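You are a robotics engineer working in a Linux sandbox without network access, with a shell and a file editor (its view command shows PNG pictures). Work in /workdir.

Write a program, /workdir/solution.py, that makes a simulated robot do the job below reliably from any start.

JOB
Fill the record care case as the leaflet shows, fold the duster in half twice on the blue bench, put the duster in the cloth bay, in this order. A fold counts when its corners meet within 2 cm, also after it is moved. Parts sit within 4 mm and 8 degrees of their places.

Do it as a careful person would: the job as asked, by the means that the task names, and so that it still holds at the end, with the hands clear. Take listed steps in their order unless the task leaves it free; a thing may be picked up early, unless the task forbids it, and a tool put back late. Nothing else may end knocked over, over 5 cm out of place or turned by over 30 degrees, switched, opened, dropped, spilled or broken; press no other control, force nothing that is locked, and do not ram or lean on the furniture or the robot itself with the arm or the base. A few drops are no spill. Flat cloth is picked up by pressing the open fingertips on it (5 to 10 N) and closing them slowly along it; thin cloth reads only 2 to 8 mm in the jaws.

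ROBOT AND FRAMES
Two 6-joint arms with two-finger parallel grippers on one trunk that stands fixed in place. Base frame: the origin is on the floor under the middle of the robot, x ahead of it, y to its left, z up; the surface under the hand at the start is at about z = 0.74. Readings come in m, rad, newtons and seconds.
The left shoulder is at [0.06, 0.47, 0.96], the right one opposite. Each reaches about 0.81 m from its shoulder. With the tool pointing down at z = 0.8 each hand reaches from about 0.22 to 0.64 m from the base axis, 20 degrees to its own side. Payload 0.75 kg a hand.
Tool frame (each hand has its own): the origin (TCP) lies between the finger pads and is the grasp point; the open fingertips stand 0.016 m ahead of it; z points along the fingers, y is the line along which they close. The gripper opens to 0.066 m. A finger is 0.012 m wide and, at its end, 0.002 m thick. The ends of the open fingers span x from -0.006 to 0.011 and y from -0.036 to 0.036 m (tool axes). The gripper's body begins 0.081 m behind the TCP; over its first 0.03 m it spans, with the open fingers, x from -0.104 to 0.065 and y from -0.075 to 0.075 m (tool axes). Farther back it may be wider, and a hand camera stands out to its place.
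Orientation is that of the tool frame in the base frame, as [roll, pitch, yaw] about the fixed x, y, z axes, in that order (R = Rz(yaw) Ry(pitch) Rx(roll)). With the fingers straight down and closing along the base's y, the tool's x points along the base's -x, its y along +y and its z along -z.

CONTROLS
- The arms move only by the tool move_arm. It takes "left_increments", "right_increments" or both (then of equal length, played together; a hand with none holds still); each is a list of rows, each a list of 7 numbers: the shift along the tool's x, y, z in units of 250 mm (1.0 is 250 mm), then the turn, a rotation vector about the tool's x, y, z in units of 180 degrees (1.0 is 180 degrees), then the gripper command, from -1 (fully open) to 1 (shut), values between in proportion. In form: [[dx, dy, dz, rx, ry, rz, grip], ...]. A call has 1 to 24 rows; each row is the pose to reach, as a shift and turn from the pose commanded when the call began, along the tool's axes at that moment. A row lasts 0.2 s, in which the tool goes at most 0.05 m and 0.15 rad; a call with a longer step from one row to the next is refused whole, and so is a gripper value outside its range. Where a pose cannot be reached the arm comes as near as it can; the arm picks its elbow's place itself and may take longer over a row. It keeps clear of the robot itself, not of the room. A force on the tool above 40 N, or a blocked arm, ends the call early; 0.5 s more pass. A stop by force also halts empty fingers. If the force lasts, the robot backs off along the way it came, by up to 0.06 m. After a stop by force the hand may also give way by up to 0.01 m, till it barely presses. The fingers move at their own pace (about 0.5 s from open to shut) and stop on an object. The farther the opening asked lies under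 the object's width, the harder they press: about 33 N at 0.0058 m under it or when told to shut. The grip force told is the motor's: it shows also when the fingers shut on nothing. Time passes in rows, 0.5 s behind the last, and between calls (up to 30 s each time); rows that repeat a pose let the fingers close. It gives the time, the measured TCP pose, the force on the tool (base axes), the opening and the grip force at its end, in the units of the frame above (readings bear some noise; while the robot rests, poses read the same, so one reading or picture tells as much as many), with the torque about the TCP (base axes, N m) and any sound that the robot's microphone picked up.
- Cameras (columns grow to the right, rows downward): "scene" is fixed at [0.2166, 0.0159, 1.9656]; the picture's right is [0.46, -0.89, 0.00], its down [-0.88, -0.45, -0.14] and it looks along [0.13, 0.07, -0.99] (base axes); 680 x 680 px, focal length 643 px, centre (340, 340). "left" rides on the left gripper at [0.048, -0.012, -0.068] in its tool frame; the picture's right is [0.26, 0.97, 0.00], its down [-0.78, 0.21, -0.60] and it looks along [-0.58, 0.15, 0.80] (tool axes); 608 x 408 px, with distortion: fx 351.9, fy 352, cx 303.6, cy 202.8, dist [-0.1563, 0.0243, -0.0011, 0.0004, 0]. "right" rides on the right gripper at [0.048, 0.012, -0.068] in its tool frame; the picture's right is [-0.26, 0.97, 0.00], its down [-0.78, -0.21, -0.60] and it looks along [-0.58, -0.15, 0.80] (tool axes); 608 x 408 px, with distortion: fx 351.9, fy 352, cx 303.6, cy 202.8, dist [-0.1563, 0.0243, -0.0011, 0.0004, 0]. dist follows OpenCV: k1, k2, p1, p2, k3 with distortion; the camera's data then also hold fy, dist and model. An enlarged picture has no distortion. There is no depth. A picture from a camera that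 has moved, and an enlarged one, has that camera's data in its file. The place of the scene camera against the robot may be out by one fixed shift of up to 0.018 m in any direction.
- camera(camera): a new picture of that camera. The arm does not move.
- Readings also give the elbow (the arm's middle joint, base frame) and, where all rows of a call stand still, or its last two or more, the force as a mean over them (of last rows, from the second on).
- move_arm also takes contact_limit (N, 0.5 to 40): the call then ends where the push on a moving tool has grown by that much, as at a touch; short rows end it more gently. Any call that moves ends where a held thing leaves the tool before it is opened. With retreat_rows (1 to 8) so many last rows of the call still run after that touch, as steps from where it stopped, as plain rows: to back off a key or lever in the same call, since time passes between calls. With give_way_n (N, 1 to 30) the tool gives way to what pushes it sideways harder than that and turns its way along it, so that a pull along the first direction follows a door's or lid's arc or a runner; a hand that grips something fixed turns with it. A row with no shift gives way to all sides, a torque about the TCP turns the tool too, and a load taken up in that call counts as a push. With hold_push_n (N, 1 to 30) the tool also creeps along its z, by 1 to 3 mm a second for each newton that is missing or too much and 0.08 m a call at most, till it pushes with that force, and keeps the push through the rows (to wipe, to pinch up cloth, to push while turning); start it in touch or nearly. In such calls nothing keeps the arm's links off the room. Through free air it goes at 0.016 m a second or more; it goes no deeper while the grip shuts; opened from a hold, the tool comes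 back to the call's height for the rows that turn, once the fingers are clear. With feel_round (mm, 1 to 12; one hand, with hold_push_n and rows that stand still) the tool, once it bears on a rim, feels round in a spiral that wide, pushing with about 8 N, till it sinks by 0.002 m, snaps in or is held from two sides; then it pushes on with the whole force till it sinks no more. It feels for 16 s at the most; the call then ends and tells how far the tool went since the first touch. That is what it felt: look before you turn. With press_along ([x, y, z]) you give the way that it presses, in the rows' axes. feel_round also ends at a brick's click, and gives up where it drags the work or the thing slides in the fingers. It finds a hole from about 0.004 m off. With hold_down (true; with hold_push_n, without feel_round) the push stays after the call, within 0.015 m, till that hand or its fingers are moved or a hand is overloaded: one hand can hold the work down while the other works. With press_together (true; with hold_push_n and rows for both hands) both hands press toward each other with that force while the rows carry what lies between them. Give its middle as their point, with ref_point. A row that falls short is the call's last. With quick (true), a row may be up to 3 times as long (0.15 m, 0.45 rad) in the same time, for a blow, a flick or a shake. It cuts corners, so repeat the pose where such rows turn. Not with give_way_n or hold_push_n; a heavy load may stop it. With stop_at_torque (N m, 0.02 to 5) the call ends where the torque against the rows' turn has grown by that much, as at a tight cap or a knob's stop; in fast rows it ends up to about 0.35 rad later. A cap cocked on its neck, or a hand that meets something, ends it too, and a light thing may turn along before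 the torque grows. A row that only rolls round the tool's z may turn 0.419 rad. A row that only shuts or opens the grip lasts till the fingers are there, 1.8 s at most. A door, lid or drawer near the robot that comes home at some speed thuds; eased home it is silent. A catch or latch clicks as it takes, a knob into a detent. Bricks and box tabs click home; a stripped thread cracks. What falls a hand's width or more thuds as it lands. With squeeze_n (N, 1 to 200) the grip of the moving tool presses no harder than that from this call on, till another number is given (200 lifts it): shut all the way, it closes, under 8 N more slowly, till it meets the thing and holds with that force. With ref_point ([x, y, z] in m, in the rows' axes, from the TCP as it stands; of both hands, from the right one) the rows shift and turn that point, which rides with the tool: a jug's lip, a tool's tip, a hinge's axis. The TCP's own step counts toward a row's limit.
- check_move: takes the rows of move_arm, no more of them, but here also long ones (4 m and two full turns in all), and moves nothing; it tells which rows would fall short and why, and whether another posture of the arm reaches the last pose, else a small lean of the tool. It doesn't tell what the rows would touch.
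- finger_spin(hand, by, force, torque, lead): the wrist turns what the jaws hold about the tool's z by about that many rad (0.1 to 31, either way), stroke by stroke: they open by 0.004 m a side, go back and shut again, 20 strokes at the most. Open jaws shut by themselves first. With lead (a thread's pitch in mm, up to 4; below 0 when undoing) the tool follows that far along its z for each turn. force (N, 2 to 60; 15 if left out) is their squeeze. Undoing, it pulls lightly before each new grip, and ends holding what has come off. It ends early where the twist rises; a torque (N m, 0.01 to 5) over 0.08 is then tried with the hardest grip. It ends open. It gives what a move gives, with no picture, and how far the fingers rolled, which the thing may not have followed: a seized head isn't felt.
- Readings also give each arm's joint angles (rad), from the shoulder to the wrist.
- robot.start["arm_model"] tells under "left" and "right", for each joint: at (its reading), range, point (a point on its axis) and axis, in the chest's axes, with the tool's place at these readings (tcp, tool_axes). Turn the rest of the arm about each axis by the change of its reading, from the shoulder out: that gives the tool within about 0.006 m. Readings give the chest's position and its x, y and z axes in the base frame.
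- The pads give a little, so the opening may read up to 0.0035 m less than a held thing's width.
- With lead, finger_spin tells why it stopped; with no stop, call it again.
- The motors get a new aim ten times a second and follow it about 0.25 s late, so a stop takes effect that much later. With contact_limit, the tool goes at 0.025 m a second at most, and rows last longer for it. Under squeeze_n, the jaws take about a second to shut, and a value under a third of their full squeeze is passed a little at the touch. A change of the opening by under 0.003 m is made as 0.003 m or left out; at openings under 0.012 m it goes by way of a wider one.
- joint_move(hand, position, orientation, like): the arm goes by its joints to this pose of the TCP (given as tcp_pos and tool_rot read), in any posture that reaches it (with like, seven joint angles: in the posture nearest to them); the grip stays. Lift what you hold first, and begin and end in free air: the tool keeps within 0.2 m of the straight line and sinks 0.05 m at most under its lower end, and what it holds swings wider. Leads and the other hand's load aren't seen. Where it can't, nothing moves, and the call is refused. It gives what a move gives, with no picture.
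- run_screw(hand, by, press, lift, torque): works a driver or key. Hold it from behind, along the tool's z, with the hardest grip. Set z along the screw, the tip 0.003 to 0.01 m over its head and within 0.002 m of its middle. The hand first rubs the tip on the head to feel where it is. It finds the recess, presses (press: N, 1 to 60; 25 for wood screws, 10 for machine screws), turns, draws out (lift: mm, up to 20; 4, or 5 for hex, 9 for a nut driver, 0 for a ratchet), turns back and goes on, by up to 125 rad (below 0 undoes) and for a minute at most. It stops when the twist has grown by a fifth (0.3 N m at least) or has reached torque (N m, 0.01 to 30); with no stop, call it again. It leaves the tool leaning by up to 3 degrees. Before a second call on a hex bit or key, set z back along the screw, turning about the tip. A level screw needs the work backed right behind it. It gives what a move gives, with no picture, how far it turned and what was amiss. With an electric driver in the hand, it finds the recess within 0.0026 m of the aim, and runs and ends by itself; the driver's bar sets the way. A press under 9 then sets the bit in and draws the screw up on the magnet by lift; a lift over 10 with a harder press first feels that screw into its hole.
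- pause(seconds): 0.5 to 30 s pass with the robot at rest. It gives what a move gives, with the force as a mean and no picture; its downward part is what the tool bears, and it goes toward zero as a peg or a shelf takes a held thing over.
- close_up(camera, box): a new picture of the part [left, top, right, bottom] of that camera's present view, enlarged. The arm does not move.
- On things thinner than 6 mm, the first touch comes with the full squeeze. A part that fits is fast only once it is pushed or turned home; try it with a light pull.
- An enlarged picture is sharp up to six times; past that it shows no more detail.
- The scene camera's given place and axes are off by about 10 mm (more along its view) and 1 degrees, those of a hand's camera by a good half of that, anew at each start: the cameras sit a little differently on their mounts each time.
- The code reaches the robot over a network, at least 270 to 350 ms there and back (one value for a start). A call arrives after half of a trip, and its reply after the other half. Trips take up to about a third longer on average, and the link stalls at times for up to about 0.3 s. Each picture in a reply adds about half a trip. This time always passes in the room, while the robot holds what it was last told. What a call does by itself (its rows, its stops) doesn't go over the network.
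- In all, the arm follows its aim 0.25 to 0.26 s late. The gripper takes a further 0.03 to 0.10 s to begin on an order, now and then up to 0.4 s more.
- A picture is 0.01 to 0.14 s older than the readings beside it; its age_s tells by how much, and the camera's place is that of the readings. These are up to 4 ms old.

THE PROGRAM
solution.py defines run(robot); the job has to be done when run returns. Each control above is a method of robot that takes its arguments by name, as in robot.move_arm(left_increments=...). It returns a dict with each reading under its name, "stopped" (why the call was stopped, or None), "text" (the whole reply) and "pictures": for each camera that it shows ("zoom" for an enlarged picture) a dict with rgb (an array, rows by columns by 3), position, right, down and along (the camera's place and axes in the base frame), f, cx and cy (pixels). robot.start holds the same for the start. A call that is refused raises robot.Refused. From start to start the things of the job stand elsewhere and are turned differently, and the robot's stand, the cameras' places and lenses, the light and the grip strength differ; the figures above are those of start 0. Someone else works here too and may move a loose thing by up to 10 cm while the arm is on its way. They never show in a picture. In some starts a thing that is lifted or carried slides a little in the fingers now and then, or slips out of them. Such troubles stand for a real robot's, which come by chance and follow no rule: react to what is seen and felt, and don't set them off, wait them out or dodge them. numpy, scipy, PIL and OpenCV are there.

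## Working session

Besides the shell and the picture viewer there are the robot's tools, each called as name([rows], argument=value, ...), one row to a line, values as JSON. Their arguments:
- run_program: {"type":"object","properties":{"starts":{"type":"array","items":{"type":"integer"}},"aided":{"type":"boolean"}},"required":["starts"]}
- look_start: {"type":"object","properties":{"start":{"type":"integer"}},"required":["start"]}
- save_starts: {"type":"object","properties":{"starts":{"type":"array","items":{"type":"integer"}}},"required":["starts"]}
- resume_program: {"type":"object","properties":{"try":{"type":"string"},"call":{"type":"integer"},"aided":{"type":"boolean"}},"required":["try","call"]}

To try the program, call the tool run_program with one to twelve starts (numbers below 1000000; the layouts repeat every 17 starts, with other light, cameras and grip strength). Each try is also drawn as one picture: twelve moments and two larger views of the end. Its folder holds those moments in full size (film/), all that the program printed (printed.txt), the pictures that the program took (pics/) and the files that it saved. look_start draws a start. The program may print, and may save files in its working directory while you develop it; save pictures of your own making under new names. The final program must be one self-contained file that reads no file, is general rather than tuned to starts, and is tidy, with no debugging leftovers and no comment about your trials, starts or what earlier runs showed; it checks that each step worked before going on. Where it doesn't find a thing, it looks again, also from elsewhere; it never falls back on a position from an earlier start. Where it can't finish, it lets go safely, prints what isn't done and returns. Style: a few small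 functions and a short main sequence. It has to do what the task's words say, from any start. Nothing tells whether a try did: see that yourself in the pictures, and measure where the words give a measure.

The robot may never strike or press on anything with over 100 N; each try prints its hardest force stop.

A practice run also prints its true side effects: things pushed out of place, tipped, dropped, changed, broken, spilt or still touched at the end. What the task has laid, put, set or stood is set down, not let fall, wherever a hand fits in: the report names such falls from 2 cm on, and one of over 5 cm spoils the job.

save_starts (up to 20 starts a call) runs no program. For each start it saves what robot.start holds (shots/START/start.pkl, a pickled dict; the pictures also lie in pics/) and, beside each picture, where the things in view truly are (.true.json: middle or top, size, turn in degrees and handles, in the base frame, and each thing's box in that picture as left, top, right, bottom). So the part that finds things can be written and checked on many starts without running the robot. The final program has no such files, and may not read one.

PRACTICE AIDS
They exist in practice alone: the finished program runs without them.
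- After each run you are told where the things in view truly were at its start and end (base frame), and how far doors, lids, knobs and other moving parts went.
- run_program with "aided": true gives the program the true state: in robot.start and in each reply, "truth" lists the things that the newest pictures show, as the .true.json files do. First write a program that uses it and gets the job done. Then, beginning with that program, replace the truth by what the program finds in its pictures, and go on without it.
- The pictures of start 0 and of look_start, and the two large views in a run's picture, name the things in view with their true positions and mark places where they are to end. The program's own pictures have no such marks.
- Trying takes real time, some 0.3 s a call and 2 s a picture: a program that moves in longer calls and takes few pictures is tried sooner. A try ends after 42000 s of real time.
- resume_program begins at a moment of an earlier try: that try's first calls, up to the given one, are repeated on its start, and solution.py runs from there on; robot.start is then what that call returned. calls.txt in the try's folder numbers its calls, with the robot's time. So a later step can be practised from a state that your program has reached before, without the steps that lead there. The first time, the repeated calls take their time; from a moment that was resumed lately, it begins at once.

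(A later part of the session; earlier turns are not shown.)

```bash
cd /workdir && cat src/10_geometry.py src/20_vision.py src/25_parts.py
```

```text
"""Fill the record care case, fold the duster twice and lay it in the cloth bay.

All poses are 4x4 matrices in one room frame: that of the scene camera, levelled on the case.
The case also serves as the target on which both arms are calibrated.
"""
from collections import namedtuple
from contextlib import suppress
from copy import copy
from functools import cache
from itertools import product

import cv2
import numpy as np
from scipy.optimize import least_squares
from scipy.spatial import ConvexHull
from scipy.spatial.transform import Rotation

BENCH = 0.74
QUARTER_TURN = np.pi / 2


class Unfinished(Exception):
    """A step of the job could not be done."""


class Retry(Exception):
    """Things are not as they were seen, or an arm was stopped; the step begins anew with a fresh look."""


# ---------------------------------------------------------------- geometry

def pose(shift=(0, 0, 0), turn=(0, 0, 0)):
    T = np.eye(4)
    T[:3, :3] = cv2.Rodrigues(np.array(turn, float))[0]
    T[:3, 3] = shift
    return T


def flat(x, y, z, yaw=0.0):
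    return pose((x, y, z), (0, 0, yaw))


def about(point, turn):
    return pose(point, turn) @ pose(-point)


def inv(T):
    U = np.eye(4)
    U[:3, :3] = T[:3, :3].T
    U[:3, 3] = -U[:3, :3] @ T[:3, 3]
    return U


def apply(T, points):
    return np.asarray(points) @ T[:3, :3].T + T[:3, 3]


def twist(T):
    """Shift and rotation vector of a pose."""
    return np.r_[T[:3, 3], Rotation.from_matrix(T[:3, :3]).as_rotvec()]


def bearing(v):
    return np.arctan2(v[1], v[0])


def heading(T):
    return bearing(T[:, 0])


def raised(T, height):
    return pose((0, 0, height)) @ T


def blend(A, B, share):
    step = share * twist(inv(A) @ B)
    return A @ pose(step[:3], step[3:])


def tool(point, yaw, tilt=0.0):
    """Tool pose with the fingers down, leaning by tilt toward the heading yaw; they close across it."""
    return pose(point, (0, 0, yaw)) @ pose(turn=(0, np.pi - tilt, 0))


def unit(v):
    return v / (np.linalg.norm(v, axis=-1, keepdims=True) + 1e-12)


def lift(points, z):
    return np.c_[points, np.broadcast_to(z, len(points))]


def grid(*axes):
    return np.stack(np.meshgrid(*axes, indexing="ij"), -1).reshape(-1, len(axes))


def outside(core, radius, points):
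    """Signed distance in the plane from a rectangle of half size core, grown by radius."""
    d = np.abs(points[..., :2]) - core
    return np.linalg.norm(np.maximum(d, 0), axis=-1) + np.minimum(d.max(-1), 0) - radius


def outline(core, radius, spacing):
    """Points round that grown rectangle, and their outward normals."""
    points, normals = [], []
    if radius > 0:
        count = 4 * int(np.ceil(radius * np.pi / 2 / spacing))
        angle = (np.arange(count) + 0.5) * 2 * np.pi / count
        normals.append(np.c_[np.cos(angle), np.sin(angle)])
        points.append(np.sign(normals[0]) * core + radius * normals[0])
    for axis, sign in product((0, 1), (-1, 1)):
        count = int(2 * core[1 - axis] / spacing)
        along = ((np.arange(count) + 0.5) / max(count, 1) * 2 - 1) * core[1 - axis]
        normals.append(np.tile(sign * np.eye(2)[axis], (count, 1)))
        points.append(normals[-1] * (core[axis] + radius) + np.outer(along, np.eye(2)[1 - axis]))
    return np.vstack(points), np.vstack(normals)


# ---------------------------------------------------------------- pictures

class View:
    """A picture with its lens and its camera's pose: as told, and as corrected (T)."""

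    def __init__(self, picture):
        self.rgb = picture["rgb"]
        self.smooth = cv2.GaussianBlur(self.rgb.astype(np.float32), (0, 0), 0.8)
        self.focal = np.array([picture["f"], picture.get("fy", picture["f"])])
        self.centre = np.array([picture["cx"], picture["cy"]]) - 0.5
        self.dist = np.array(picture.get("dist", np.zeros(5)), float)
        axes = np.column_stack([picture[k] for k in ("right", "down", "along")])
        self.told = self.T = pose(picture["position"], Rotation.from_matrix(axes).as_rotvec())
        self.hidden = np.zeros(self.rgb.shape[:2], np.uint8)
        sample = self.smooth[::8, ::8].reshape(-1, 3) + 8
        blue = sample[:, 2] / sample[:, 0]
        self.bench = np.median(sample[blue >= np.quantile(blue, 0.7)], axis=0)  # the bluest large thing in a wide view

    def project(self, points):
        d = (points - self.T[:3, 3]) @ self.T[:3, :3]
        depth = np.maximum(d[..., 2], 1e-3)
        x, y = d[..., 0] / depth, d[..., 1] / depth
        k1, k2, p1, p2, k3 = self.dist
        r2 = np.minimum(x * x + y * y, 2.0)
        gain = 1 + r2 * (k1 + r2 * (k2 + r2 * k3))
        bent = [x * gain + 2 * p1 * x * y + p2 * (r2 + 2 * x * x), y * gain + 2 * p2 * x * y + p1 * (r2 + 2 * y * y)]
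        return np.stack(bent, -1) * self.focal + self.centre

    def shows(self, pixels, margin=3):
        height, width = self.hidden.shape
        u, v = np.moveaxis(np.clip(pixels, 0, (width - 1, height - 1)).astype(int), -1, 0)
        return (u >= margin) & (u < width - margin) & (v >= margin) & (v < height - margin) & (self.hidden[v, u] == 0)

    def colours(self, pixels):
        """Colours at a table of pixels (rows x columns x 2)."""
        return cv2.remap(self.smooth, pixels.astype(np.float32), None, cv2.INTER_LINEAR, borderMode=cv2.BORDER_REPLICATE)

    def tints(self, pixels):
        """Those colours against that of the bench, as PAINTS has them."""
        return np.log((self.colours(pixels) + 8) / self.bench) @ np.array([[3, 0, 1], [-3, -3, 1], [0, 3, 1]]) / 3

    def top_view(self, xs, ys, z):
        """The picture as a map of the plane at height z, and where it is known."""
        pixels = self.project(lift(grid(xs, ys), z)).reshape(len(xs), len(ys), 2)
        return self.colours(pixels), self.shows(pixels)


def edge_pixels(view, edges, T):
    """Those edge points of a model at T that the view can see, with their pixels and normals there."""
    points, tangents = edges(apply(inv(T), view.T[:3, 3]))
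    pixels = view.project(apply(T, points))
    along = unit(view.project(apply(T, points + 1e-4 * tangents)) - pixels)
    seen = view.shows(pixels)
    return points[seen], pixels[seen], along[seen] @ [[0, -1], [1, 0]]


def find_edges(view, pixels, normals, span, signed):
    """Offset and strength of the sharpest step in colour (signed: rise in red) along each normal.

    A step in brightness alone counts for less, as shadows make those.
    """
    steps = np.arange(-span - 1, span + 1.01, 0.5)
    line = pixels[:, None] + steps[:, None] * normals[:, None]
    side = (normals @ [[0, 1], [-1, 0]])[:, None]
    profile = sum(view.colours(line + k * side) for k in (-1, 0, 1)) / 3
    rise = profile[:, 2:] - profile[:, :-2]
    rise = rise[..., 0] if signed else np.linalg.norm(rise - 0.7 * rise.mean(-1, keepdims=True), axis=-1) / 0.75
    peak = (rise[:, 1:-1] >= rise[:, :-2]) & (rise[:, 1:-1] >= rise[:, 2:])
    merit = peak * np.sqrt(np.maximum(rise[:, 1:-1], 0)) * np.exp(-0.7 * (steps[2:-2] / span) ** 2)
    best = merit.argmax(1)
    a, b, c = (rise[np.arange(len(best)), best + k] for k in range(3))
    offset = steps[best + 2] + 0.25 * np.clip((a - c) / np.minimum(a - 2 * b + c, -1e-6), -1, 1)
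    return offset, np.where(merit.max(1) > 0, b, 0)


def edge_gaps(view, edges, T, span, signed):
    """A row for each edge point in view: the offset and strength of the picture's edge, and how a move shifts the point."""
    points, pixels, normals = edge_pixels(view, edges, T)
    if not len(points):
        return np.zeros((0, 8))
    moved = np.array([view.project(apply(T @ pose(d[:3], d[3:]), points)) for d in 1e-6 * np.eye(6)])
    return np.column_stack([*find_edges(view, pixels, normals, span, signed), *((moved - pixels) * normals).sum(-1) / 1e-6])


def align(views, edges, T, sigma, spans, signed=False):
    """Move a model from T, about as far as sigma allows, till its edges lie on those of the pictures.

    Gives the pose, the share of its edges that were found there, and the pose's information matrix.
    """
    start, prior, share, information = T, np.diag(1 / np.square(sigma)), 0.0, np.zeros((6, 6))
    for span in spans:
        rows = np.vstack([edge_gaps(view, edges, T, span, signed) for view in views])
        if len(rows) < 25:
            return T, 0.0, information
        offset, strength, J = rows[:, 0], rows[:, 1], rows[:, 2:]
        drift, step = twist(inv(start) @ T), np.zeros(6)
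        for scale in span / np.array([1.5, 2.5, 4, 4]):
            weight = np.clip((strength - 1.5) / 6, 0, 1) / (1 + ((offset - J @ step) / scale) ** 2) / scale ** 2
            information = J.T @ (weight[:, None] * J) / 4
            step = np.linalg.solve(information + prior, J.T @ (weight * offset) / 4 - prior @ drift)
        T = T @ pose(step[:3], step[3:])
        share = np.mean((np.abs(offset - J @ step) < span / 2) & (strength > 3))
    return T, share, information


# ---------------------------------------------------------------- the case

FLOOR, FOAM, RIM = 0.006, 0.018, 0.030
DEPTH = FOAM - FLOOR
CASE = np.array([0.1025, 0.185])
TRAY = (0.0, -0.098), (0.0965, 0.081), 0.0
BAY = (0.0, 0.084), (0.0965, 0.095), 0.0
POCKETS = {  # middle, half size and radius, in the order of the leaflet
    "bubble level": ((0.0, -0.158), (0, 0), 0.015),
    "single adapter": ((0.0, -0.109), (0, 0), 0.020),
    "record weight": ((0.0, -0.049), (0, 0), 0.026),
    "spare stylus pod": ((-0.066, -0.154), (0.016, 0.016), 0.0),
    "record brush": ((-0.066, -0.070), (0.017, 0.047), 0.0),
    "stylus fluid bottle": ((0.066, -0.102), (0, 0), 0.013),
    "stylus brush": ((0.066, -0.154), (0, 0), 0.010),
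    "wash bottle": ((0.066, -0.046), (0, 0), 0.018),
}


def within(shape, points):
    middle, core, radius = shape
    return -outside(core, radius, points[..., :2] - middle)


def case_edges(eye):
    """The edges of the case that can be seen from eye, each directed with its lighter side to the left."""
    found = []

    def depth(shape, points, z):
        return within(shape, eye + (points - eye) * (z - eye[2]) / (points[:, 2:] - eye[2]))

    def add(points, lighter, seen):
        found.append((points[seen], lift(lighter[seen] @ [[0, -1], [1, 0]], 0)))

    for pocket in POCKETS.values():
        points, out = outline(pocket[1], pocket[2], 0.003)
        top, bottom = lift(points + pocket[0], FOAM), lift(points + pocket[0], FLOOR)
        add(top, -out, (depth(pocket, top, FLOOR) > 0.001) & (depth(TRAY, top, RIM) > 0.001))
        add(top, out, (depth(pocket, top, FLOOR) < -0.003) & (depth(TRAY, top, RIM) > 0.001))
        add(bottom, -out, (depth(pocket, bottom, FOAM) > 0.001) & (depth(TRAY, bottom, RIM) > 0.001))
    points, out = outline(CASE, 0, 0.006)
    add(lift(points, RIM), -out, ((eye[:2] - points) * out).sum(1) < -0.005)
    points, out = outline(TRAY[1], 0, 0.006)
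    facing = ((eye[:2] - points - TRAY[0]) * out).sum(1)
    add(lift(points + TRAY[0], RIM), out, facing > 0.005)
    add(lift(points + TRAY[0], FOAM), out, facing < -0.005)
    return tuple(np.vstack(part) for part in zip(*found))


def match_case(view, around, span, yaws):
    """Where a map of the case's light wood best matches the view, within span of a point."""
    cell, half = 0.004, 0.22
    ticks = np.arange(-span - half, span + half, cell)
    colours, known = view.top_view(around[0] + ticks, around[1] + ticks, BENCH + FOAM)
    wood = np.clip((colours[..., 0] - 0.75 * colours[..., 2]) / np.median(view.smooth[..., 1]), 0.25, 0.6)
    wood = np.where(known, wood - 0.4, 0).astype(np.float32)
    inner, best = np.arange(-half, half, cell), (-np.inf,)
    for yaw in yaws:
        points = apply(flat(0, 0, 0, -yaw), lift(grid(inner, inner), 0))
        light = (within(TRAY, points) < 0) | np.any([within(p, points) > 0.001 for p in POCKETS.values()], axis=0)
        edge = outside(CASE, 0, points)
        model = np.where(edge < 0, np.where(within(BAY, points) > 0.01, 0.3, 2.0 * light - 1), -1.0 * (edge < 0.012))
        scores = cv2.matchTemplate(wood, model.reshape(len(inner), -1).astype(np.float32), cv2.TM_CCORR)
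        _, score, _, (column, row) = cv2.minMaxLoc(scores)
        if score > best[0]:
            best = score, flat(around[0] + ticks[row] + half, around[1] + ticks[column] + half, BENCH, yaw)
    return best[1]


def fit_case(view, guess, sigma=(0.02, 0.02, 0.02, 0.05, 0.05, 0.1), spans=(12, 9, 6, 4, 2.5, 1.5, 1.5)):
    return align([view], case_edges, guess, sigma, spans, signed=True)



# ---------------------------------------------------------------- the parts

PAINTS = {  # against the bench, in logarithms: red over green, blue over green, brightness
    "green": (-0.44, -0.75, -0.5), "lime": (0.06, -1.09, 0.3), "steel": (0.01, 0.0, -0.35), "bevel": (0.15, -0.15, 0.2),
    "satin": (0.15, -0.15, 0.46), "black": (0.16, -0.15, -0.75), "gold": (0.41, -1.2, -0.3), "bronze": (0.24, -0.8, -0.7),
    "white": (0.16, -0.19, 0.25), "red": (1.08, -0.2, -0.26), "velvet": (0.5, -0.13, -0.67), "wood": (0.47, -0.37, -0.42),
    "amber": (0.55, -0.45, -0.69), "yellow": (0.31, -0.89, -0.3), "orange": (0.76, -0.74, -0.43), "blue": (-0.31, 0.22, -0.17),
    "paper": (0.2, -0.27, 0.6),
}


class Part:
    """A rectangle of half size core, grown by a radius that changes with height.

    The profile runs from the foot to the top as (radius, height, paint up to there), in mm like core.
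    The fingers hold it between the two heights of band; load is its weight in newtons.
    """

    def __init__(self, name, core, band, profile, load=0.3):
        self.name, self.core, self.band, self.load = name, np.array(core) / 1000, np.array(band) / 1000, load
        steps = np.array([(0, 0)] + [p[:2] for p in profile]) / 1000
        self.radii, self.heights = steps[:, 0], steps[:, 1] + 1e-7 * np.arange(len(steps))
        self.height, self.round = self.heights[-1], not self.core.any()
        self.long = core[0] > core[1]
        self.middle = np.array([0, 0, self.height / 2])
        self.symmetry = 24 if self.round else 4 if core[0] == core[1] else 2
        self.width = 2 * (self.core[1] + self.radius(self.band[1] - 0.003))
        self.size = np.hypot(*self.core) + self.radii.max()
        rings, paints = [steps[0]], []
        for start, end, (_, _, paint) in zip(steps, steps[1:], profile):
            count = int(np.linalg.norm(end - start) / 0.003) + 1
            rings += list(np.linspace(start, end, count + 1)[1:])
            paints += [paint] * count
        turns = (np.arange(48 if self.round else 16) + 0.5) * np.pi / (24 if self.round else 8)
        slants = np.c_[np.cos(turns), np.sin(turns)]
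        sides, across = outline(self.core, 0, 0.003)
        points, normals = np.vstack([sides, np.sign(slants) * self.core]), np.vstack([across, slants])
        order = np.argsort(np.arctan2(*(points + 0.001 * normals).T[::-1]))
        points, normals = points[order], normals[order]
        self.mesh = np.array([lift(points + r * (normals if r >= 0 else points / self.core[1]), z) for r, z in rings])
        self.paints = np.array(paints)

    def sunk(self):
        """What shows of it in its pocket."""
        shown, first = copy(self), np.argmax(self.mesh[:, 0, 2] >= DEPTH)
        shown.mesh, shown.paints = self.mesh[first:], self.paints[first:]
        return shown

    def radius(self, z):
        return np.interp(z, self.heights, self.radii)

    def distance(self, points):
        """About how far points lie outside of it."""
        z = points[..., 2]
        radius = self.radius(np.clip(z, 0.001, self.height - 0.001))
        return np.maximum(outside(self.core, radius, points), np.maximum(-z, z - self.height))

    def unhidden(self, points, eye):
        rays = points[:, None] + unit(eye - points)[:, None] * np.geomspace(0.0012, 0.08, 14)[:, None]
        inside = (outside(self.core, self.radius(rays[..., 2]), rays) < -0.0003) & (rays[..., 2] < self.height - 0.0003)
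        return ~(inside & (rays[..., 2] > 0)).any(1)

    def faces(self, eye):
        """For each face of the mesh, the area that it shows to the eye; below zero where it faces away."""
        beside = np.roll(self.mesh, -1, 1)
        normals = np.cross(beside[1:] - self.mesh[:-1], self.mesh[1:] - beside[:-1]) / 2
        return (unit(eye - self.mesh[:-1]) * normals).sum(-1)

    def edges(self, eye):
        """Its outline and the borders between its paints, as far as the eye sees them."""
        mesh, front = self.mesh, self.faces(eye) > -1e-10
        level = (front[1:] != front[:-1]) | (front[1:] & (self.paints[1:] != self.paints[:-1])[:, None])
        upright = front != np.roll(front, 1, 1)
        start = np.vstack([mesh[1:-1][level], mesh[:-1][upright]])
        end = np.vstack([np.roll(mesh, -1, 1)[1:-1][level], mesh[1:][upright]])
        seen = self.unhidden((start + end) / 2, eye) & (np.linalg.norm(end - start, axis=1) > 0.0005)
        return (start + end)[seen] / 2, unit(end - start)[seen]

    def spots(self, eye, count):
        """Points spread evenly over what the eye sees of it, and their paints."""
        middles = ((self.mesh[:-1] + np.roll(self.mesh, -1, 1)[1:]) / 2).reshape(-1, 3)
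        area = np.cumsum(np.maximum(self.faces(eye).ravel(), 0) * self.unhidden(middles, eye))
        chosen = np.searchsorted(area, (np.arange(count) + 0.5) / count * area[-1])
        return middles[chosen], self.paints[chosen // self.mesh.shape[1]]

    def halo(self, eye):
        """Points that the eye sees just beside it."""
        turns, points = np.linspace(0, 2 * np.pi, 16, endpoint=False), self.mesh.reshape(-1, 3)
        aside = np.c_[np.cos(turns), np.sin(turns)] @ np.linalg.svd([eye - self.middle])[2][1:]
        return points[(points @ aside.T).argmax(0)] + 0.004 * aside

    def stances(self, upright):
        """The ways it can stand, or else lie or lean, on a level surface, with its middle over the origin."""
        tips = [(0, 0, 0)] if upright else [(tip, 0, 0) for tip in (np.pi / 2, 0.55, 1.1, 2, np.pi)] + [(0, 0.4, 0)] * self.long
        for tip in tips:
            T = pose(turn=tip) @ pose(-self.middle)
            T = raised(T, -apply(T, self.mesh)[..., 2].min())
            span = 2 * np.pi if abs(T[2, 2]) < 0.99 else 2 * np.pi / self.symmetry
            yield from (flat(0, 0, 0, yaw) @ T for yaw in np.arange(0, span, np.pi / 12))


PARTS = [  # in the order of the leaflet
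    Part("bubble level", (0, 0), (13, 25), [
        (14, 0, "green"), (14, 25, "green"), (13, 26, "green"), (11, 26.1, "green"), (0, 26.2, "lime")]),
    Part("single adapter", (0, 0), (10.5, 20), [
        (19, 0, "steel"), (19, 20.3, "steel"), (11, 27.6, "bevel"), (3.6, 27.6, "satin"), (0, 27.6, "black")]),
    Part("record weight", (0, 0), (29, 44), [
        (24.9, 0, "bronze"), (24.9, 20.4, "bronze"), (23.6, 21.6, "gold"), (11, 24.2, "gold"), (11, 35.3, "gold"),
        (13.2, 35.3, "gold"), (14, 36.1, "gold"), (14, 42.8, "gold"), (12.8, 44, "gold"), (0, 44, "gold")], load=4.6),
    Part("spare stylus pod", (13.5, 13.5), (13, 30), [
        (0.7, 0, "white"), (1.5, 0.8, "white"), (1.5, 19.8, "white"), (1.2, 20.6, "red"), (1.2, 30.9, "red"),
        (0.3, 31.8, "red"), (-13, 31.8, "red")]),
    Part("record brush", (42, 12), (13, 26), [
        (3.4, 0, "velvet"), (4.2, 0.8, "velvet"), (4.2, 5.5, "velvet"), (3, 7.5, "velvet"), (4, 10.3, "wood"),
        (4, 25.6, "wood"), (2.9, 28.5, "wood"), (0, 29.6, "wood"), (-11.5, 29.6, "wood")]),
    Part("stylus fluid bottle", (0, 0), (18, 36), [
        (12, 0, "amber"), (12, 15.4, "amber"), (12, 34, "yellow"), (12, 36.1, "amber"), (7.9, 44.8, "amber"),
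        (7.9, 61.1, "black"), (7.1, 61.9, "black"), (0, 61.9, "black")]),
    Part("stylus brush", (0, 0), (13, 30), [
        (9, 0, "orange"), (9, 29.6, "orange"), (6, 35.6, "orange"), (5, 35.6, "orange"), (5, 41.7, "black"),
        (4.3, 42.4, "black"), (0, 42.4, "black")]),
    Part("wash bottle", (0, 0), (42, 65), [
        (17, 0, "blue"), (17, 18.7, "blue"), (17, 55.7, "white"), (17, 65.3, "blue"), (9.5, 74.5, "blue"),
        (8.5, 79.4, "blue"), (9.6, 79.4, "white"), (9.6, 94.8, "white"), (8.6, 95.8, "white"), (0, 95.8, "white")]),
]


def resemblance(view, part, T, shifts=np.zeros((1, 3))):
    """How well the view shows the part's paints, and others beside them, for each shift of T."""
    eye = apply(inv(T), view.T[:3, 3])
    spots, paints = part.spots(eye, 80)
    pixels = view.project(apply(T, np.vstack([spots, part.halo(eye)])) + shifts[:, None])
    tints, seen = view.tints(pixels), view.shows(pixels)
    own = likeness(tints[:, :80], np.array([PAINTS[paint] for paint in paints])) * seen[:, :80]
    beside = np.max([likeness(tints[:, 80:], PAINTS[paint]) for paint in set(part.paints) - {"steel", "black"}], axis=0)
    return own.sum(1) / np.maximum(seen[:, :80].sum(1), 40) - 0.5 * beside.mean(1)


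def likeness(tints, paint):
    spread = (0.1, 0.18, 0.45) + np.abs(paint) * (0.14, 0.14, 0)
    return 1 / (1 + (((tints - paint) / spread) ** 2).sum(-1) ** 2)


def support(case, point):
    """Height of what a part would stand on at this point."""
    local = apply(inv(case), point)
    if outside(CASE, 0, local) > 0:
        return BENCH
    return BENCH + (FLOOR if max(within(shape, local) for shape in (BAY, *POCKETS.values())) > 0 else FOAM)


def search_part(view, part, case, free, upright):
    """Poses at which the view resembles the part, on the free bench or in the case, the best first."""
    cell, found = 0.004, []
    xs, ys = case[0, 3] + np.arange(-0.25, 0.5, cell), case[1, 3] + np.arange(-0.5, 0.6, cell)
    points = lift(grid(xs, ys), BENCH + part.height / 2)
    pixels = view.project(points).reshape(len(xs), len(ys), 2)
    tints = view.tints(pixels)
    paint = np.max([likeness(tints, PAINTS[paint]) for paint in set(part.paints) - {"steel", "black", "white"}], axis=0)
    paint, blur = paint * view.shows(pixels), part.width / cell / 3
    peaks = (cv2.GaussianBlur(paint, (0, 0), blur) - cv2.GaussianBlur(paint, (0, 0), 3 * blur)).ravel() * free(points)
    shifts = lift(grid(*[np.arange(-1, 1.01, 0.125) * (0.012 + part.height / 4)] * 2), 0)
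    for _ in range(8 if upright else 4):
        point = points[peaks.argmax()]
        peaks[np.linalg.norm(points - point, axis=1) < 0.03] = -1
        for stance in part.stances(upright):
            T = flat(point[0], point[1], support(case, point)) @ stance
            scores = resemblance(view, part, T, shifts) * free(point + shifts)
            found.append((scores.max(), pose(shifts[scores.argmax()]) @ T))
    return [T for score, T in sorted(found, key=lambda pair: -pair[0])[:6] if score > 0.25]


def fit_part(view, part, T, shift, tilt=1e-5, rise=1e-5, further=()):
    """Refine a part's pose, known to within shift, tilt and rise, in this and further views; also gives how sure that is."""
    span = shift * view.focal[0] / np.linalg.norm(apply(T, part.middle) - view.T[:3, 3])
    spread = np.array([shift, shift, rise, tilt, tilt, 0.2])
    level = pose(apply(T, part.middle))
    posed = inv(level) @ T

    def edges(eye):
        points, tangents = part.edges(apply(inv(posed), eye))
        return apply(posed, points), tangents @ posed[:3, :3].T

    if part.round and abs(T[2, 2]) > 0.7:
        spread[5] = 1e-5
    level, share, _ = align([view, *further], edges, level, spread, np.geomspace(np.clip(1.5 * span, 4, 40), 2, 7))
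    return level @ posed, share + np.mean([resemblance(each, part, level @ posed) for each in (view, *further)])
```

```bash
cd /workdir && cat src/30_arm.py src/35_scene.py
```

```text
# ---------------------------------------------------------------- the arms

UPPER, FORE, HAND, CRANK = np.hypot(0.05955, 0.3), 0.3, 0.1997, np.arctan2(0.05955, 0.3)
OPEN = 0.066
SAFE = BENCH + 0.16
GIVE = np.array([0, 3.7, 3, 6, 10, 0]) / 1000  # of the joints, in rad for a newton metre
ERROR_SIGMA = np.repeat([0.015, 0.05, 0.02, 0.02, 0.004, 0.007], 3)


def forward(q):
    """Tool pose from the shoulder for six joint angles."""
    upper = pose(turn=(0, 0, q[0])) @ pose(turn=(0, q[1] + CRANK, 0)) @ pose((0, 0, UPPER), (0, q[2] - CRANK, 0))
    return upper @ pose((0, 0, FORE), (0, 0, q[3])) @ pose(turn=(0, q[4], 0)) @ pose((0, 0, HAND), (0, 0, q[5]))


def backward(T):
    """Joint angles for a tool pose from the shoulder; the elbow stays a little bent where it is out of reach."""
    wrist = T[:3, 3] - HAND * T[:3, 2]
    bend = np.arccos(np.clip((wrist @ wrist - UPPER ** 2 - FORE ** 2) / (2 * UPPER * FORE), -1, 0.96))
    waist = np.arctan2(wrist[1], wrist[0])
    lean = np.arctan2(np.hypot(*wrist[:2]), wrist[2]) - np.arctan2(FORE * np.sin(bend), UPPER + FORE * np.cos(bend))
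    M = (pose(turn=(0, 0, waist)) @ pose(turn=(0, lean + bend, 0))).T @ T
    return np.array([waist, lean - CRANK, bend + CRANK, np.arctan2(M[1, 2], M[0, 2]),
                     np.arccos(np.clip(M[2, 2], -1, 1)), np.arctan2(M[2, 1], -M[2, 0])])


def moments(q, load):
    """Torque on the shoulder from the arm and its load, and on the elbow and the wrist from the load alone."""
    elbow = UPPER * np.sin(q[1] + CRANK)
    wrist, reach = elbow + FORE * np.sin(q[1] + q[2]), np.hypot(*forward(q)[:2, 3])
    return np.array([0, 8 * elbow + 7.9 * wrist + (3.4 + load) * reach, load * (reach - elbow), 0, load * (reach - wrist), 0])


def friction_lead(q, direction, load):
    """How far the joints' aim has to lie from q to hold them there (direction 0) or to move them on (+-1)."""
    torque = moments(q, load)
    band = (3, 12.5, 7.5, 1.5, 4.5, 2.5) + torque * (0, 1.2, 0.5, 0, 2, 0)
    return band * direction / 1000 - GIVE * torque - (0, 0, 0.005, 0, 0, 0)


def sweep(start, end, pace=1.0):
    """A path on which all joints turn evenly."""
    count = int(np.abs((end - start) / (0.07, 0.1, 0.13, 0.12, 0.12, 0.12)).max() / pace) + 1
    return [start + (end - start) * (k + 1) / count for k in range(count)]


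def finger_corners(opening, side):
    """Corners of the wedge that holds one finger, in the tool frame."""
    tip = grid((-0.006, 0.011), (0, 0.003), (0.016,))
    root = grid((-0.031, 0.035), (0, 0.032), (-0.052,))
    return (np.vstack([tip, root]) + (0, opening / 2, 0)) * (1, side, 1)


class Arm:
    """One arm, moved and read in the room frame."""

    def __init__(self, robot, side):
        self.robot, self.side = robot, side
        self.shoulder = pose(np.add(robot.start["arm_model"][side]["point"][1], robot.start["chest position"]))
        self.errors = np.zeros(18)  # joint offsets, then shift and turn of the arm's foot and of its camera
        self.trim = np.zeros(6)  # what the joints need on top of their lead, as learnt at the present spot
        self.bench = None  # the bench's colour in its camera
        self.grip, self.load = OPEN, 0.0
        self.read(robot.start)
        self.aim, self.parking = self.told, self.q
        self.mount = inv(self.told) @ View(robot.start["pictures"][side]).told  # its camera in the tool frame, as told

    def read(self, reply):
        turn = Rotation.from_euler("xyz", reply[self.side + "_tool_rot"]).as_rotvec()
        self.told = pose(reply[self.side + "_tcp_pos"], turn)
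        self.opening = reply[self.side + "_opening"]
        self.force = np.array(reply[self.side + "_force"])

    @property
    def q(self):
        return backward(inv(self.shoulder) @ self.told)

    @property
    def T(self):
        return self.place(self.q)

    @property
    def foot(self):
        """The shoulder's place in the room frame."""
        return self.shoulder @ pose(self.errors[6:9], self.errors[9:12])

    def place(self, q):
        return self.foot @ forward(q + self.errors[:6])

    def joints(self, T):
        return backward(inv(self.foot) @ T) - self.errors[:6]

    def reaches(self, T):
        q = self.joints(T)
        return abs(q[0]) < 1.5 and -0.6 < q[1] < 1.19 and 0.55 < q[2] < 2.65 and abs(q[3]) < 1.7 and 0.3 < q[4] < 2.1 and abs(q[5]) < 2.9

    def eye(self, told):
        """True pose of the hand camera from the pose told with a picture."""
        q = backward(inv(self.shoulder) @ told @ inv(self.mount))
        return self.place(q) @ pose(self.errors[12:15], self.errors[15:]) @ self.mount

    def look(self):
        view = View(self.robot.camera(camera=self.side)["pictures"][self.side])
        self.told = view.told @ inv(self.mount)
        view.T, view.bench = self.eye(view.told), view.bench if self.bench is None else self.bench
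        for side in (-1, 1):
            corners = finger_corners(self.opening, side)
            share = np.linspace(0, 1, 8)[:, None, None, None]
            points = (corners[:4, None] * (1 - share) + corners[None, 4:] * share).reshape(-1, 3)
            pixels = view.project(apply(self.T, points)).astype(np.int32)
            cv2.fillConvexPoly(view.hidden, cv2.convexHull(pixels), 1)
        return view

    def jump(self, T):
        """Go through free air by the robot's own planning, which also sets the aim anew."""
        self.aim = self.shoulder @ forward(self.joints(T))
        angles = Rotation.from_matrix(self.aim[:3, :3]).as_euler("xyz")
        check([self], self.robot.joint_move(hand=self.side, position=self.aim[:3, 3].tolist(), orientation=angles.tolist()))

    def row(self, aim):
        return [*(twist(inv(self.aim) @ aim) / np.repeat([0.25, np.pi], 3)).tolist(), float(1 - 2 * self.grip / OPEN)]

    def lead(self, q, direction):
        return q + friction_lead(q, direction, self.load) + self.trim

    def leads(self, path, rest):
        """Joint aims that lead each joint along a path against its friction; at rest the lead is taken off."""
        steps = np.diff([self.q] + path, axis=0)
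        steps += 0.3 * (path[-1] - self.q) * (len(path) < 9)
        aims = [self.lead(q, np.clip(step / 0.0008, -1, 1)) for q, step in zip(path, steps)]
        return aims + [aims[-1]] * 2 + [self.lead(path[-1], 0)] if rest else aims

    def follow(self, path, rest=True):
        play({self: self.leads(path, rest)})

    def line(self, start, goal, step):
        gap = twist(inv(start) @ goal)
        count = int(max(np.linalg.norm(gap[:3]) / step, np.linalg.norm(gap[3:]) / 0.11)) + 1
        return [self.joints(blend(start, goal, (k + 1) / count)) for k in range(count)]

    def move(self, *goals, step=0.03, rest=True):
        """Go straight from pose to pose."""
        self.follow([q for leg in zip((self.T, *goals), goals) for q in self.line(*leg, step)], rest)

    def lower(self, start, goal, step=0.002):
        """Come from start to goal in one steady move, as small corrections stick and jump; gives what it is off."""
        self.follow(self.line(self.T, start, 0.008) + self.line(start, goal, step))
        return (self.T - goal)[:3, 3]

    def settle(self, start, goal, tolerance, tries=3):
        """Come down like that through free air, learning the joints' friction, till it ends near enough."""
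        for _ in range(tries):
            off = self.lower(start, goal, 0.003)
            self.trim = self.trim + np.clip(0.6 * (self.joints(goal) - self.q), -0.006, 0.006)
            if np.linalg.norm(off * (1, 1, 0.6)) < tolerance:
                return

    def swing(self, goal):
        """Go to a pose high above the bench by turning all joints evenly."""
        self.follow(sweep(self.q, self.joints(goal)))

    def swing_aside(self):
        self.swing(self.place(self.parking))
        self.jump(self.place(self.parking))

    def stay(self, grips, **options):
        """Keep the aim while the jaws go through these openings."""
        self.grip = grips[-1]
        rows = [[0.0] * 6 + [float(1 - 2 * grip / OPEN)] for grip in grips]
        check([self], self.robot.move_arm(**{self.side + "_increments": rows}, **options))


def check(arms, reply):
    """Take the readings of a call. One that ended early leaves the arms resting where they got to."""
    for arm in arms:
        arm.read(reply)
    if reply["stopped"] or "out of reach" in reply["text"]:
        for arm in arms:
            arm.aim = arm.shoulder @ forward(arm.lead(arm.q, 0))
        raise Retry(reply["stopped"] or "out of reach")


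def play(aims):
    """Play each arm's list of joint aims as rows, all in step."""
    rows = {arm: [arm.aim] for arm in aims}
    for angles in zip(*aims.values()):
        legs = {arm: (rows[arm][-1], arm.shoulder @ forward(q)) for arm, q in zip(aims, angles)}
        steps = np.array([twist(inv(start) @ end) for start, end in legs.values()]).reshape(-1, 2, 3)
        count = int((np.linalg.norm(steps, axis=-1) / (0.047, 0.14)).max()) + 1
        for arm, leg in legs.items():
            rows[arm] += [blend(*leg, (k + 1) / count) for k in range(count)]
    for first in range(1, max(map(len, rows.values()), default=0), 24):
        batch = {arm: poses[first:first + 24] for arm, poses in rows.items()}
        check(batch, arm.robot.move_arm(**{arm.side + "_increments": [arm.row(T) for T in batch[arm]] for arm in batch}))
        for arm in batch:
            arm.aim = batch[arm][-1]


def parkings(arm, eye):
    """Joint angles that keep the hand close by the robot's side, those first that hide least of the bench from this eye."""
    out, shoulder = np.sign(arm.shoulder[1, 3]), arm.shoulder[:3, 3]
    rays = unit(lift(grid(np.arange(0.28, 0.72, 0.02), np.arange(-0.55, 0.45, 0.02)), BENCH) - eye)

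    def hiding(q):
        T = arm.place(q)
        elbow = shoulder + apply(pose(turn=(0, 0, q[0])) @ pose(turn=(0, q[1] + CRANK, 0)), (0, 0, UPPER))
        joints = [shoulder, elbow, apply(T, (0, 0, -HAND)), T[:3, 3]]
        links = np.linspace(joints[:-1], joints[1:], 8).reshape(-1, 3)
        return np.mean(np.linalg.norm(np.cross(rays[:, None], links - eye), axis=-1).min(1) < 0.055) + 0.02 * abs(q[0])

    return sorted([arm.joints(tool(shoulder + (ahead, 0.2 * out, 0.04), 0)) for ahead in np.linspace(0.2, -0.3, 5)], key=hiding)


def viewpoints(arm, case, count):
    """Poses from which the hand camera sees the case, as unlike in their joint angles as can be."""
    mount, options = arm.mount[:3, 3], []
    middle, sight = apply(case, (0, -0.07, FOAM)), unit(np.array([-0.42, mount[1], 0.9]))
    for yaw, tilt, roll in product(np.radians(np.arange(-120, 121, 10)), np.arange(-0.45, 0.7, 0.18), (-0.35, 0, 0.35)):
        turned = tool((0, 0, 0), yaw, tilt) @ pose(turn=roll * sight)
        for distance in np.arange(0.22, 0.8, 0.06):
            T = pose(middle - apply(turned, mount + distance * sight)) @ turned
            if 0.25 < T[0, 3] < middle[0] + 0.1 and SAFE < T[2, 3] < SAFE + 0.2 and arm.reaches(T) and arm.joints(T)[4] < 1.9:
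                options.append((distance + 0.1 * abs(tilt + 0.2), T))
    if len(options) < count:
        raise Unfinished("the %s hand has no view of the case" % arm.side)
    options.sort(key=lambda option: option[0])
    poses = [T for cost, T in options if cost < options[0][0] + 0.18]
    angles, chosen = np.array([arm.joints(T) for T in poses]) * (2, 3, 2, 1.5, 1.5, 0.6), [0]
    while len(chosen) < count:
        chosen.append(np.linalg.norm(angles[:, None] - angles[chosen], axis=-1).min(1).argmax())
    order = [chosen.pop(0)]
    while chosen:
        order.append(chosen.pop(np.linalg.norm(angles[chosen] - angles[order[-1]], axis=1).argmin()))
    return [poses[k] for k in order]


def solve_errors(arm, case, sightings):
    """Set the arm's errors to those that best explain how its camera saw the case."""
    def misfit(errors):
        arm.errors = errors
        gaps = [root @ twist(inv(arm.eye(told) @ seen) @ case) for told, seen, root in sightings]
        return np.r_[np.ravel(gaps), errors / ERROR_SIGMA]

    arm.errors = least_squares(misfit, arm.errors, loss="soft_l1", f_scale=3, x_scale=ERROR_SIGMA, max_nfev=12).x


def sight_case(view, guess):
    """The case as the camera sees it, with the weight of that sighting; None if it is not found."""
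    seen, share, information = fit_case(view, guess)
    if share < 0.7:
        return None
    spread = np.linalg.inv(information + np.eye(6)) + np.diag(np.repeat([1.5e-4, 4e-4], 3) ** 2)
    return view.told, inv(view.T) @ seen, np.linalg.cholesky(np.linalg.inv(spread)).T


def calibrate(arm, case, count=8):
    """Find the arm's errors from pictures of the case."""
    views, sightings, mounts = [], [], []
    for T in viewpoints(arm, case, count):
        with suppress(Retry):
            arm.swing(T)
        told = arm.told
        views.append(arm.look())
        mounts.append(twist(inv(told) @ views[-1].told))
        guess = case if len(sightings) > 2 else match_case(views[-1], case[:2, 3], 0.09, heading(case) + np.arange(-0.2, 0.21, 0.05))
        sightings += filter(None, [sight_case(views[-1], guess)])
        if sightings:
            solve_errors(arm, case, sightings)
    arm.mount = pose(*np.median(mounts, axis=0).reshape(2, 3))
    for view in views:
        view.T = arm.eye(view.told)
    sightings = list(filter(None, [sight_case(view, case) for view in views]))
    if len(sightings) < 5:
        raise Unfinished("the %s hand's camera did not find the case" % arm.side)
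    solve_errors(arm, case, sightings)
    arm.bench = np.median([view.bench for view in views], axis=0)


# ---------------------------------------------------------------- what stands where

SURE, LIKELY = 1.1, 0.85  # least match for a part to count as seen: anywhere, and where it is expected
UPRIGHT = np.cos(np.radians(8))


def hide(view, points, hidden=1):
    """Mark what lies in and just round these points' outline as not seen, or as seen."""
    pixels = np.clip(view.project(points.reshape(-1, 3)), -3000, 3000).astype(np.int32)
    hull = cv2.convexHull(pixels)
    cv2.fillConvexPoly(view.hidden, hull, hidden)
    cv2.polylines(view.hidden, [hull], True, hidden, 5 if hidden else 13)


def without(view, places):
    """A copy of the view in which these parts are blanked out."""
    other = copy(view)
    other.hidden = view.hidden.copy()
    for part, T in places.items():
        hide(other, apply(T, part.mesh))
    return other


def shows_bench(view, points):
    """Whether the view shows the bare bench at a table of points."""
    pixels = view.project(points)
    return (np.abs(view.tints(pixels)) < (0.08, 0.08, 0.4)).all(-1) & view.shows(pixels)


def blue_map(view, xs, ys):
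    return shows_bench(view, lift(grid(xs, ys), BENCH).reshape(len(xs), len(ys), 3)).astype(np.uint8)


def bench_edge(view, case):
    """How far ahead of the robot the bench begins."""
    xs = np.arange(0.1, 0.5, 0.002)
    blue = cv2.morphologyEx(blue_map(view, xs, case[1, 3] + np.arange(-0.2, 0.7, 0.004)), cv2.MORPH_OPEN, np.ones((7, 5)))
    return np.quantile(xs[blue.argmax(0)][blue.any(0)], 0.7)


class Scene:
    """The case, the parts and the leaflet, as the fixed camera shows them once it is levelled on the case."""

    def __init__(self, robot):
        self.robot, self.places = robot, {}
        self.failed = []  # grasps that have come to nothing
        self.whole = self.latest = View(robot.camera(camera="scene")["pictures"]["scene"])
        guess = match_case(self.whole, (0.45, -0.1), 0.45, np.radians(np.arange(-180, 180, 4)))
        view = self.zoom(guess[:3, 3], 0.23)
        seen, share, _ = fit_case(view, guess, sigma=(0.02, 0.02, 0.02, 0.02, 0.02, 0.1))
        if share < 0.6:
            raise Unfinished("the case was not found")
        self.case = flat(seen[0, 3], seen[1, 3], BENCH, heading(seen))
        self.whole.T = self.case @ inv(seen) @ view.T
        self.edge = bench_edge(self.whole, self.case)

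    def zoom(self, point, half):
        """An enlarged picture of what lies within half of a point."""
        size = np.array(self.whole.rgb.shape[1::-1])
        reach = min(half * self.whole.focal[0] / np.linalg.norm(point - self.whole.T[:3, 3]), size.min() / 2 - 2)
        middle = np.clip(self.whole.project(np.asarray(point)), reach, size - reach)
        box = np.r_[middle - reach, middle + reach].round().astype(int).tolist()
        view = View(self.robot.close_up(camera="scene", box=box)["pictures"]["zoom"])
        view.T = self.whole.T
        return view

    def pocket(self, part):
        return self.case @ flat(*POCKETS[part.name][0], FLOOR, np.pi / 2)

    def seated(self, part):
        if part not in self.places:
            return False
        off = inv(self.pocket(part)) @ self.places[part]
        return np.linalg.norm(off[:3, 3]) < 0.0035 and off[2, 2] > UPRIGHT and (part.round or np.cos(part.symmetry * heading(off)) > 0.85)

    def astray(self, part):
        """Whether it has toppled, or rests on the foam or on a wall of the case."""
        T = inv(self.case) @ self.places[part]
        free = max(outside(CASE, 0, T[:3, 3]), within(BAY, T[:3, 3])) > part.width / 2 - 0.003
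        return not self.seated(part) and not (free and T[2, 2] > UPRIGHT)

    def find_case(self, view):
        """Follow the case if it has been moved, with the parts in it."""
        planar, before = (0.01, 0.01, 1e-5, 1e-5, 1e-5, 0.05), self.case
        case, share, _ = fit_case(without(view, self.places), before, planar, (6, 4, 2.5, 1.5))
        if share < 0.6:
            guess = match_case(view, before[:2, 3], 0.16, heading(before) + np.radians(np.arange(-60, 61, 3)))
            case, share, _ = fit_case(view, guess, planar)
        if share < 0.4:
            raise Unfinished("the case was not found")
        self.case = case
        for part, T in self.places.items():
            if support(before, T[:3, 3]) > BENCH:
                self.places[part] = case @ inv(before) @ T

    def find_leaflet(self, view):
        """The outline of the leaflet on the bench: the largest patch of paper beyond the case."""
        cell, self.leaflet = 0.004, None
        xs, ys = np.arange(0.3, 1.0, cell), self.case[1, 3] + np.arange(-0.6, 0.6, cell)
        points = lift(grid(xs, ys), BENCH)
        pixels = view.project(points).reshape(len(xs), len(ys), 2)
        tints = view.tints(pixels)
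        paper = (tints[..., 2] > 0.25) & (np.abs(tints[..., :2] - (0.2, -0.25)) < (0.1, 0.15)).all(-1) & view.shows(pixels)
        paper &= (outside(CASE, 0.04, apply(inv(self.case), points)) > 0).reshape(paper.shape)
        paper = cv2.morphologyEx(paper.astype(np.uint8), cv2.MORPH_CLOSE, np.ones((3, 3)))
        cv2.drawContours(paper, cv2.findContours(paper, cv2.RETR_EXTERNAL, cv2.CHAIN_APPROX_NONE)[0], -1, 1, -1)
        paper = cv2.morphologyEx(paper, cv2.MORPH_OPEN, cv2.getStructuringElement(cv2.MORPH_ELLIPSE, (13, 13)))
        patches = cv2.findContours(paper, cv2.RETR_EXTERNAL, cv2.CHAIN_APPROX_NONE)[0]
        if patches:
            self.leaflet = ConvexHull(max(patches, key=cv2.contourArea)[:, 0, ::-1] * cell + (xs[0], ys[0])).equations

    def find_bare(self, view):
        """Spots with nothing but blue bench round them."""
        cell = 0.004
        xs, ys = np.arange(0.2, 0.75, cell), self.case[1, 3] + np.arange(-0.5, 0.5, cell)
        blue = cv2.erode(blue_map(view, xs, ys), np.ones((21, 21)), borderValue=0)
        self.bare = lift(grid(xs[::6], ys[::6]), BENCH)[blue[::6, ::6].ravel() > 0]

    def off_leaflet(self, points):
        return np.ones(len(points)) if self.leaflet is None else (lift(points[:, :2], 1) @ self.leaflet.T).max(1)

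    def unblocked(self, view, part, T):
        """The view without the other parts that stand nearer to its camera than this one does at T."""
        def far(place):
            return np.linalg.norm((place - view.T)[:2, 3])

        return without(view, {other: place for other, place in self.places.items() if other is not part and far(place) < far(T)})

    def find_part(self, view, part):
        """Its pose, looked for where it was, then upright elsewhere, then toppled; None if it is not seen."""
        others = {other: T for other, T in self.places.items() if other is not part}

        def free(points):
            gaps = [np.linalg.norm(points[:, :2] - apply(T, other.middle)[:2], axis=1) - 0.015 for other, T in others.items()]
            return np.min(gaps + [self.off_leaflet(points)], axis=0) > 0

        def fit(T, tilt=1e-5):
            sunk = T[2, 2] > 0.9 and within(TRAY, apply(inv(self.case), T[:3, 3])) > 0 and T[2, 3] < BENCH + FOAM - 0.003
            return fit_part(self.unblocked(view, part, T), part.sunk() if sunk else part, T, 0.001 if sunk else 0.006, tilt)

        if self.seated(part) and fit(self.places[part])[1] > LIKELY:
            return self.places[part]
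        fits = [fit(self.places[part])] if part in self.places else []
        for upright, tilt in ((True, 1e-5), (False, 0.15)):
            if not any(match > SURE for _, match in fits):
                fits += [fit(T, tilt) for T in search_part(view, part, self.case, free, upright)]
        T, match = max(fits, key=lambda pair: pair[1], default=(None, 0))
        expected = part in self.places and np.linalg.norm((T - self.places[part])[:3, 3]) < 0.008
        return T if match > (LIKELY if expected else SURE) else None

    def find_parts(self, view, parts):
        """Note where these parts are; gives those that the view does not show."""
        missing = []
        for part in parts:
            T = self.find_part(view, part)
            if T is None:
                missing.append(part)
            else:
                self.places[part] = T
        return missing

    def clearance(self, points, ignore=()):
        """The least distance from these points to the case's walls, the leaflet and the parts."""
        local = apply(inv(self.case), points)
        walls = np.max([outside(CASE, 0, local), within(TRAY, local), within(BAY, local), local[:, 2] - RIM], axis=0)
        gaps = [walls.min(), (self.off_leaflet(points) + 0.3 * local[:, 2]).min() - 0.008]
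        return min(gaps + [part.distance(apply(inv(T), points)).min() for part, T in self.places.items() if part not in ignore])
```

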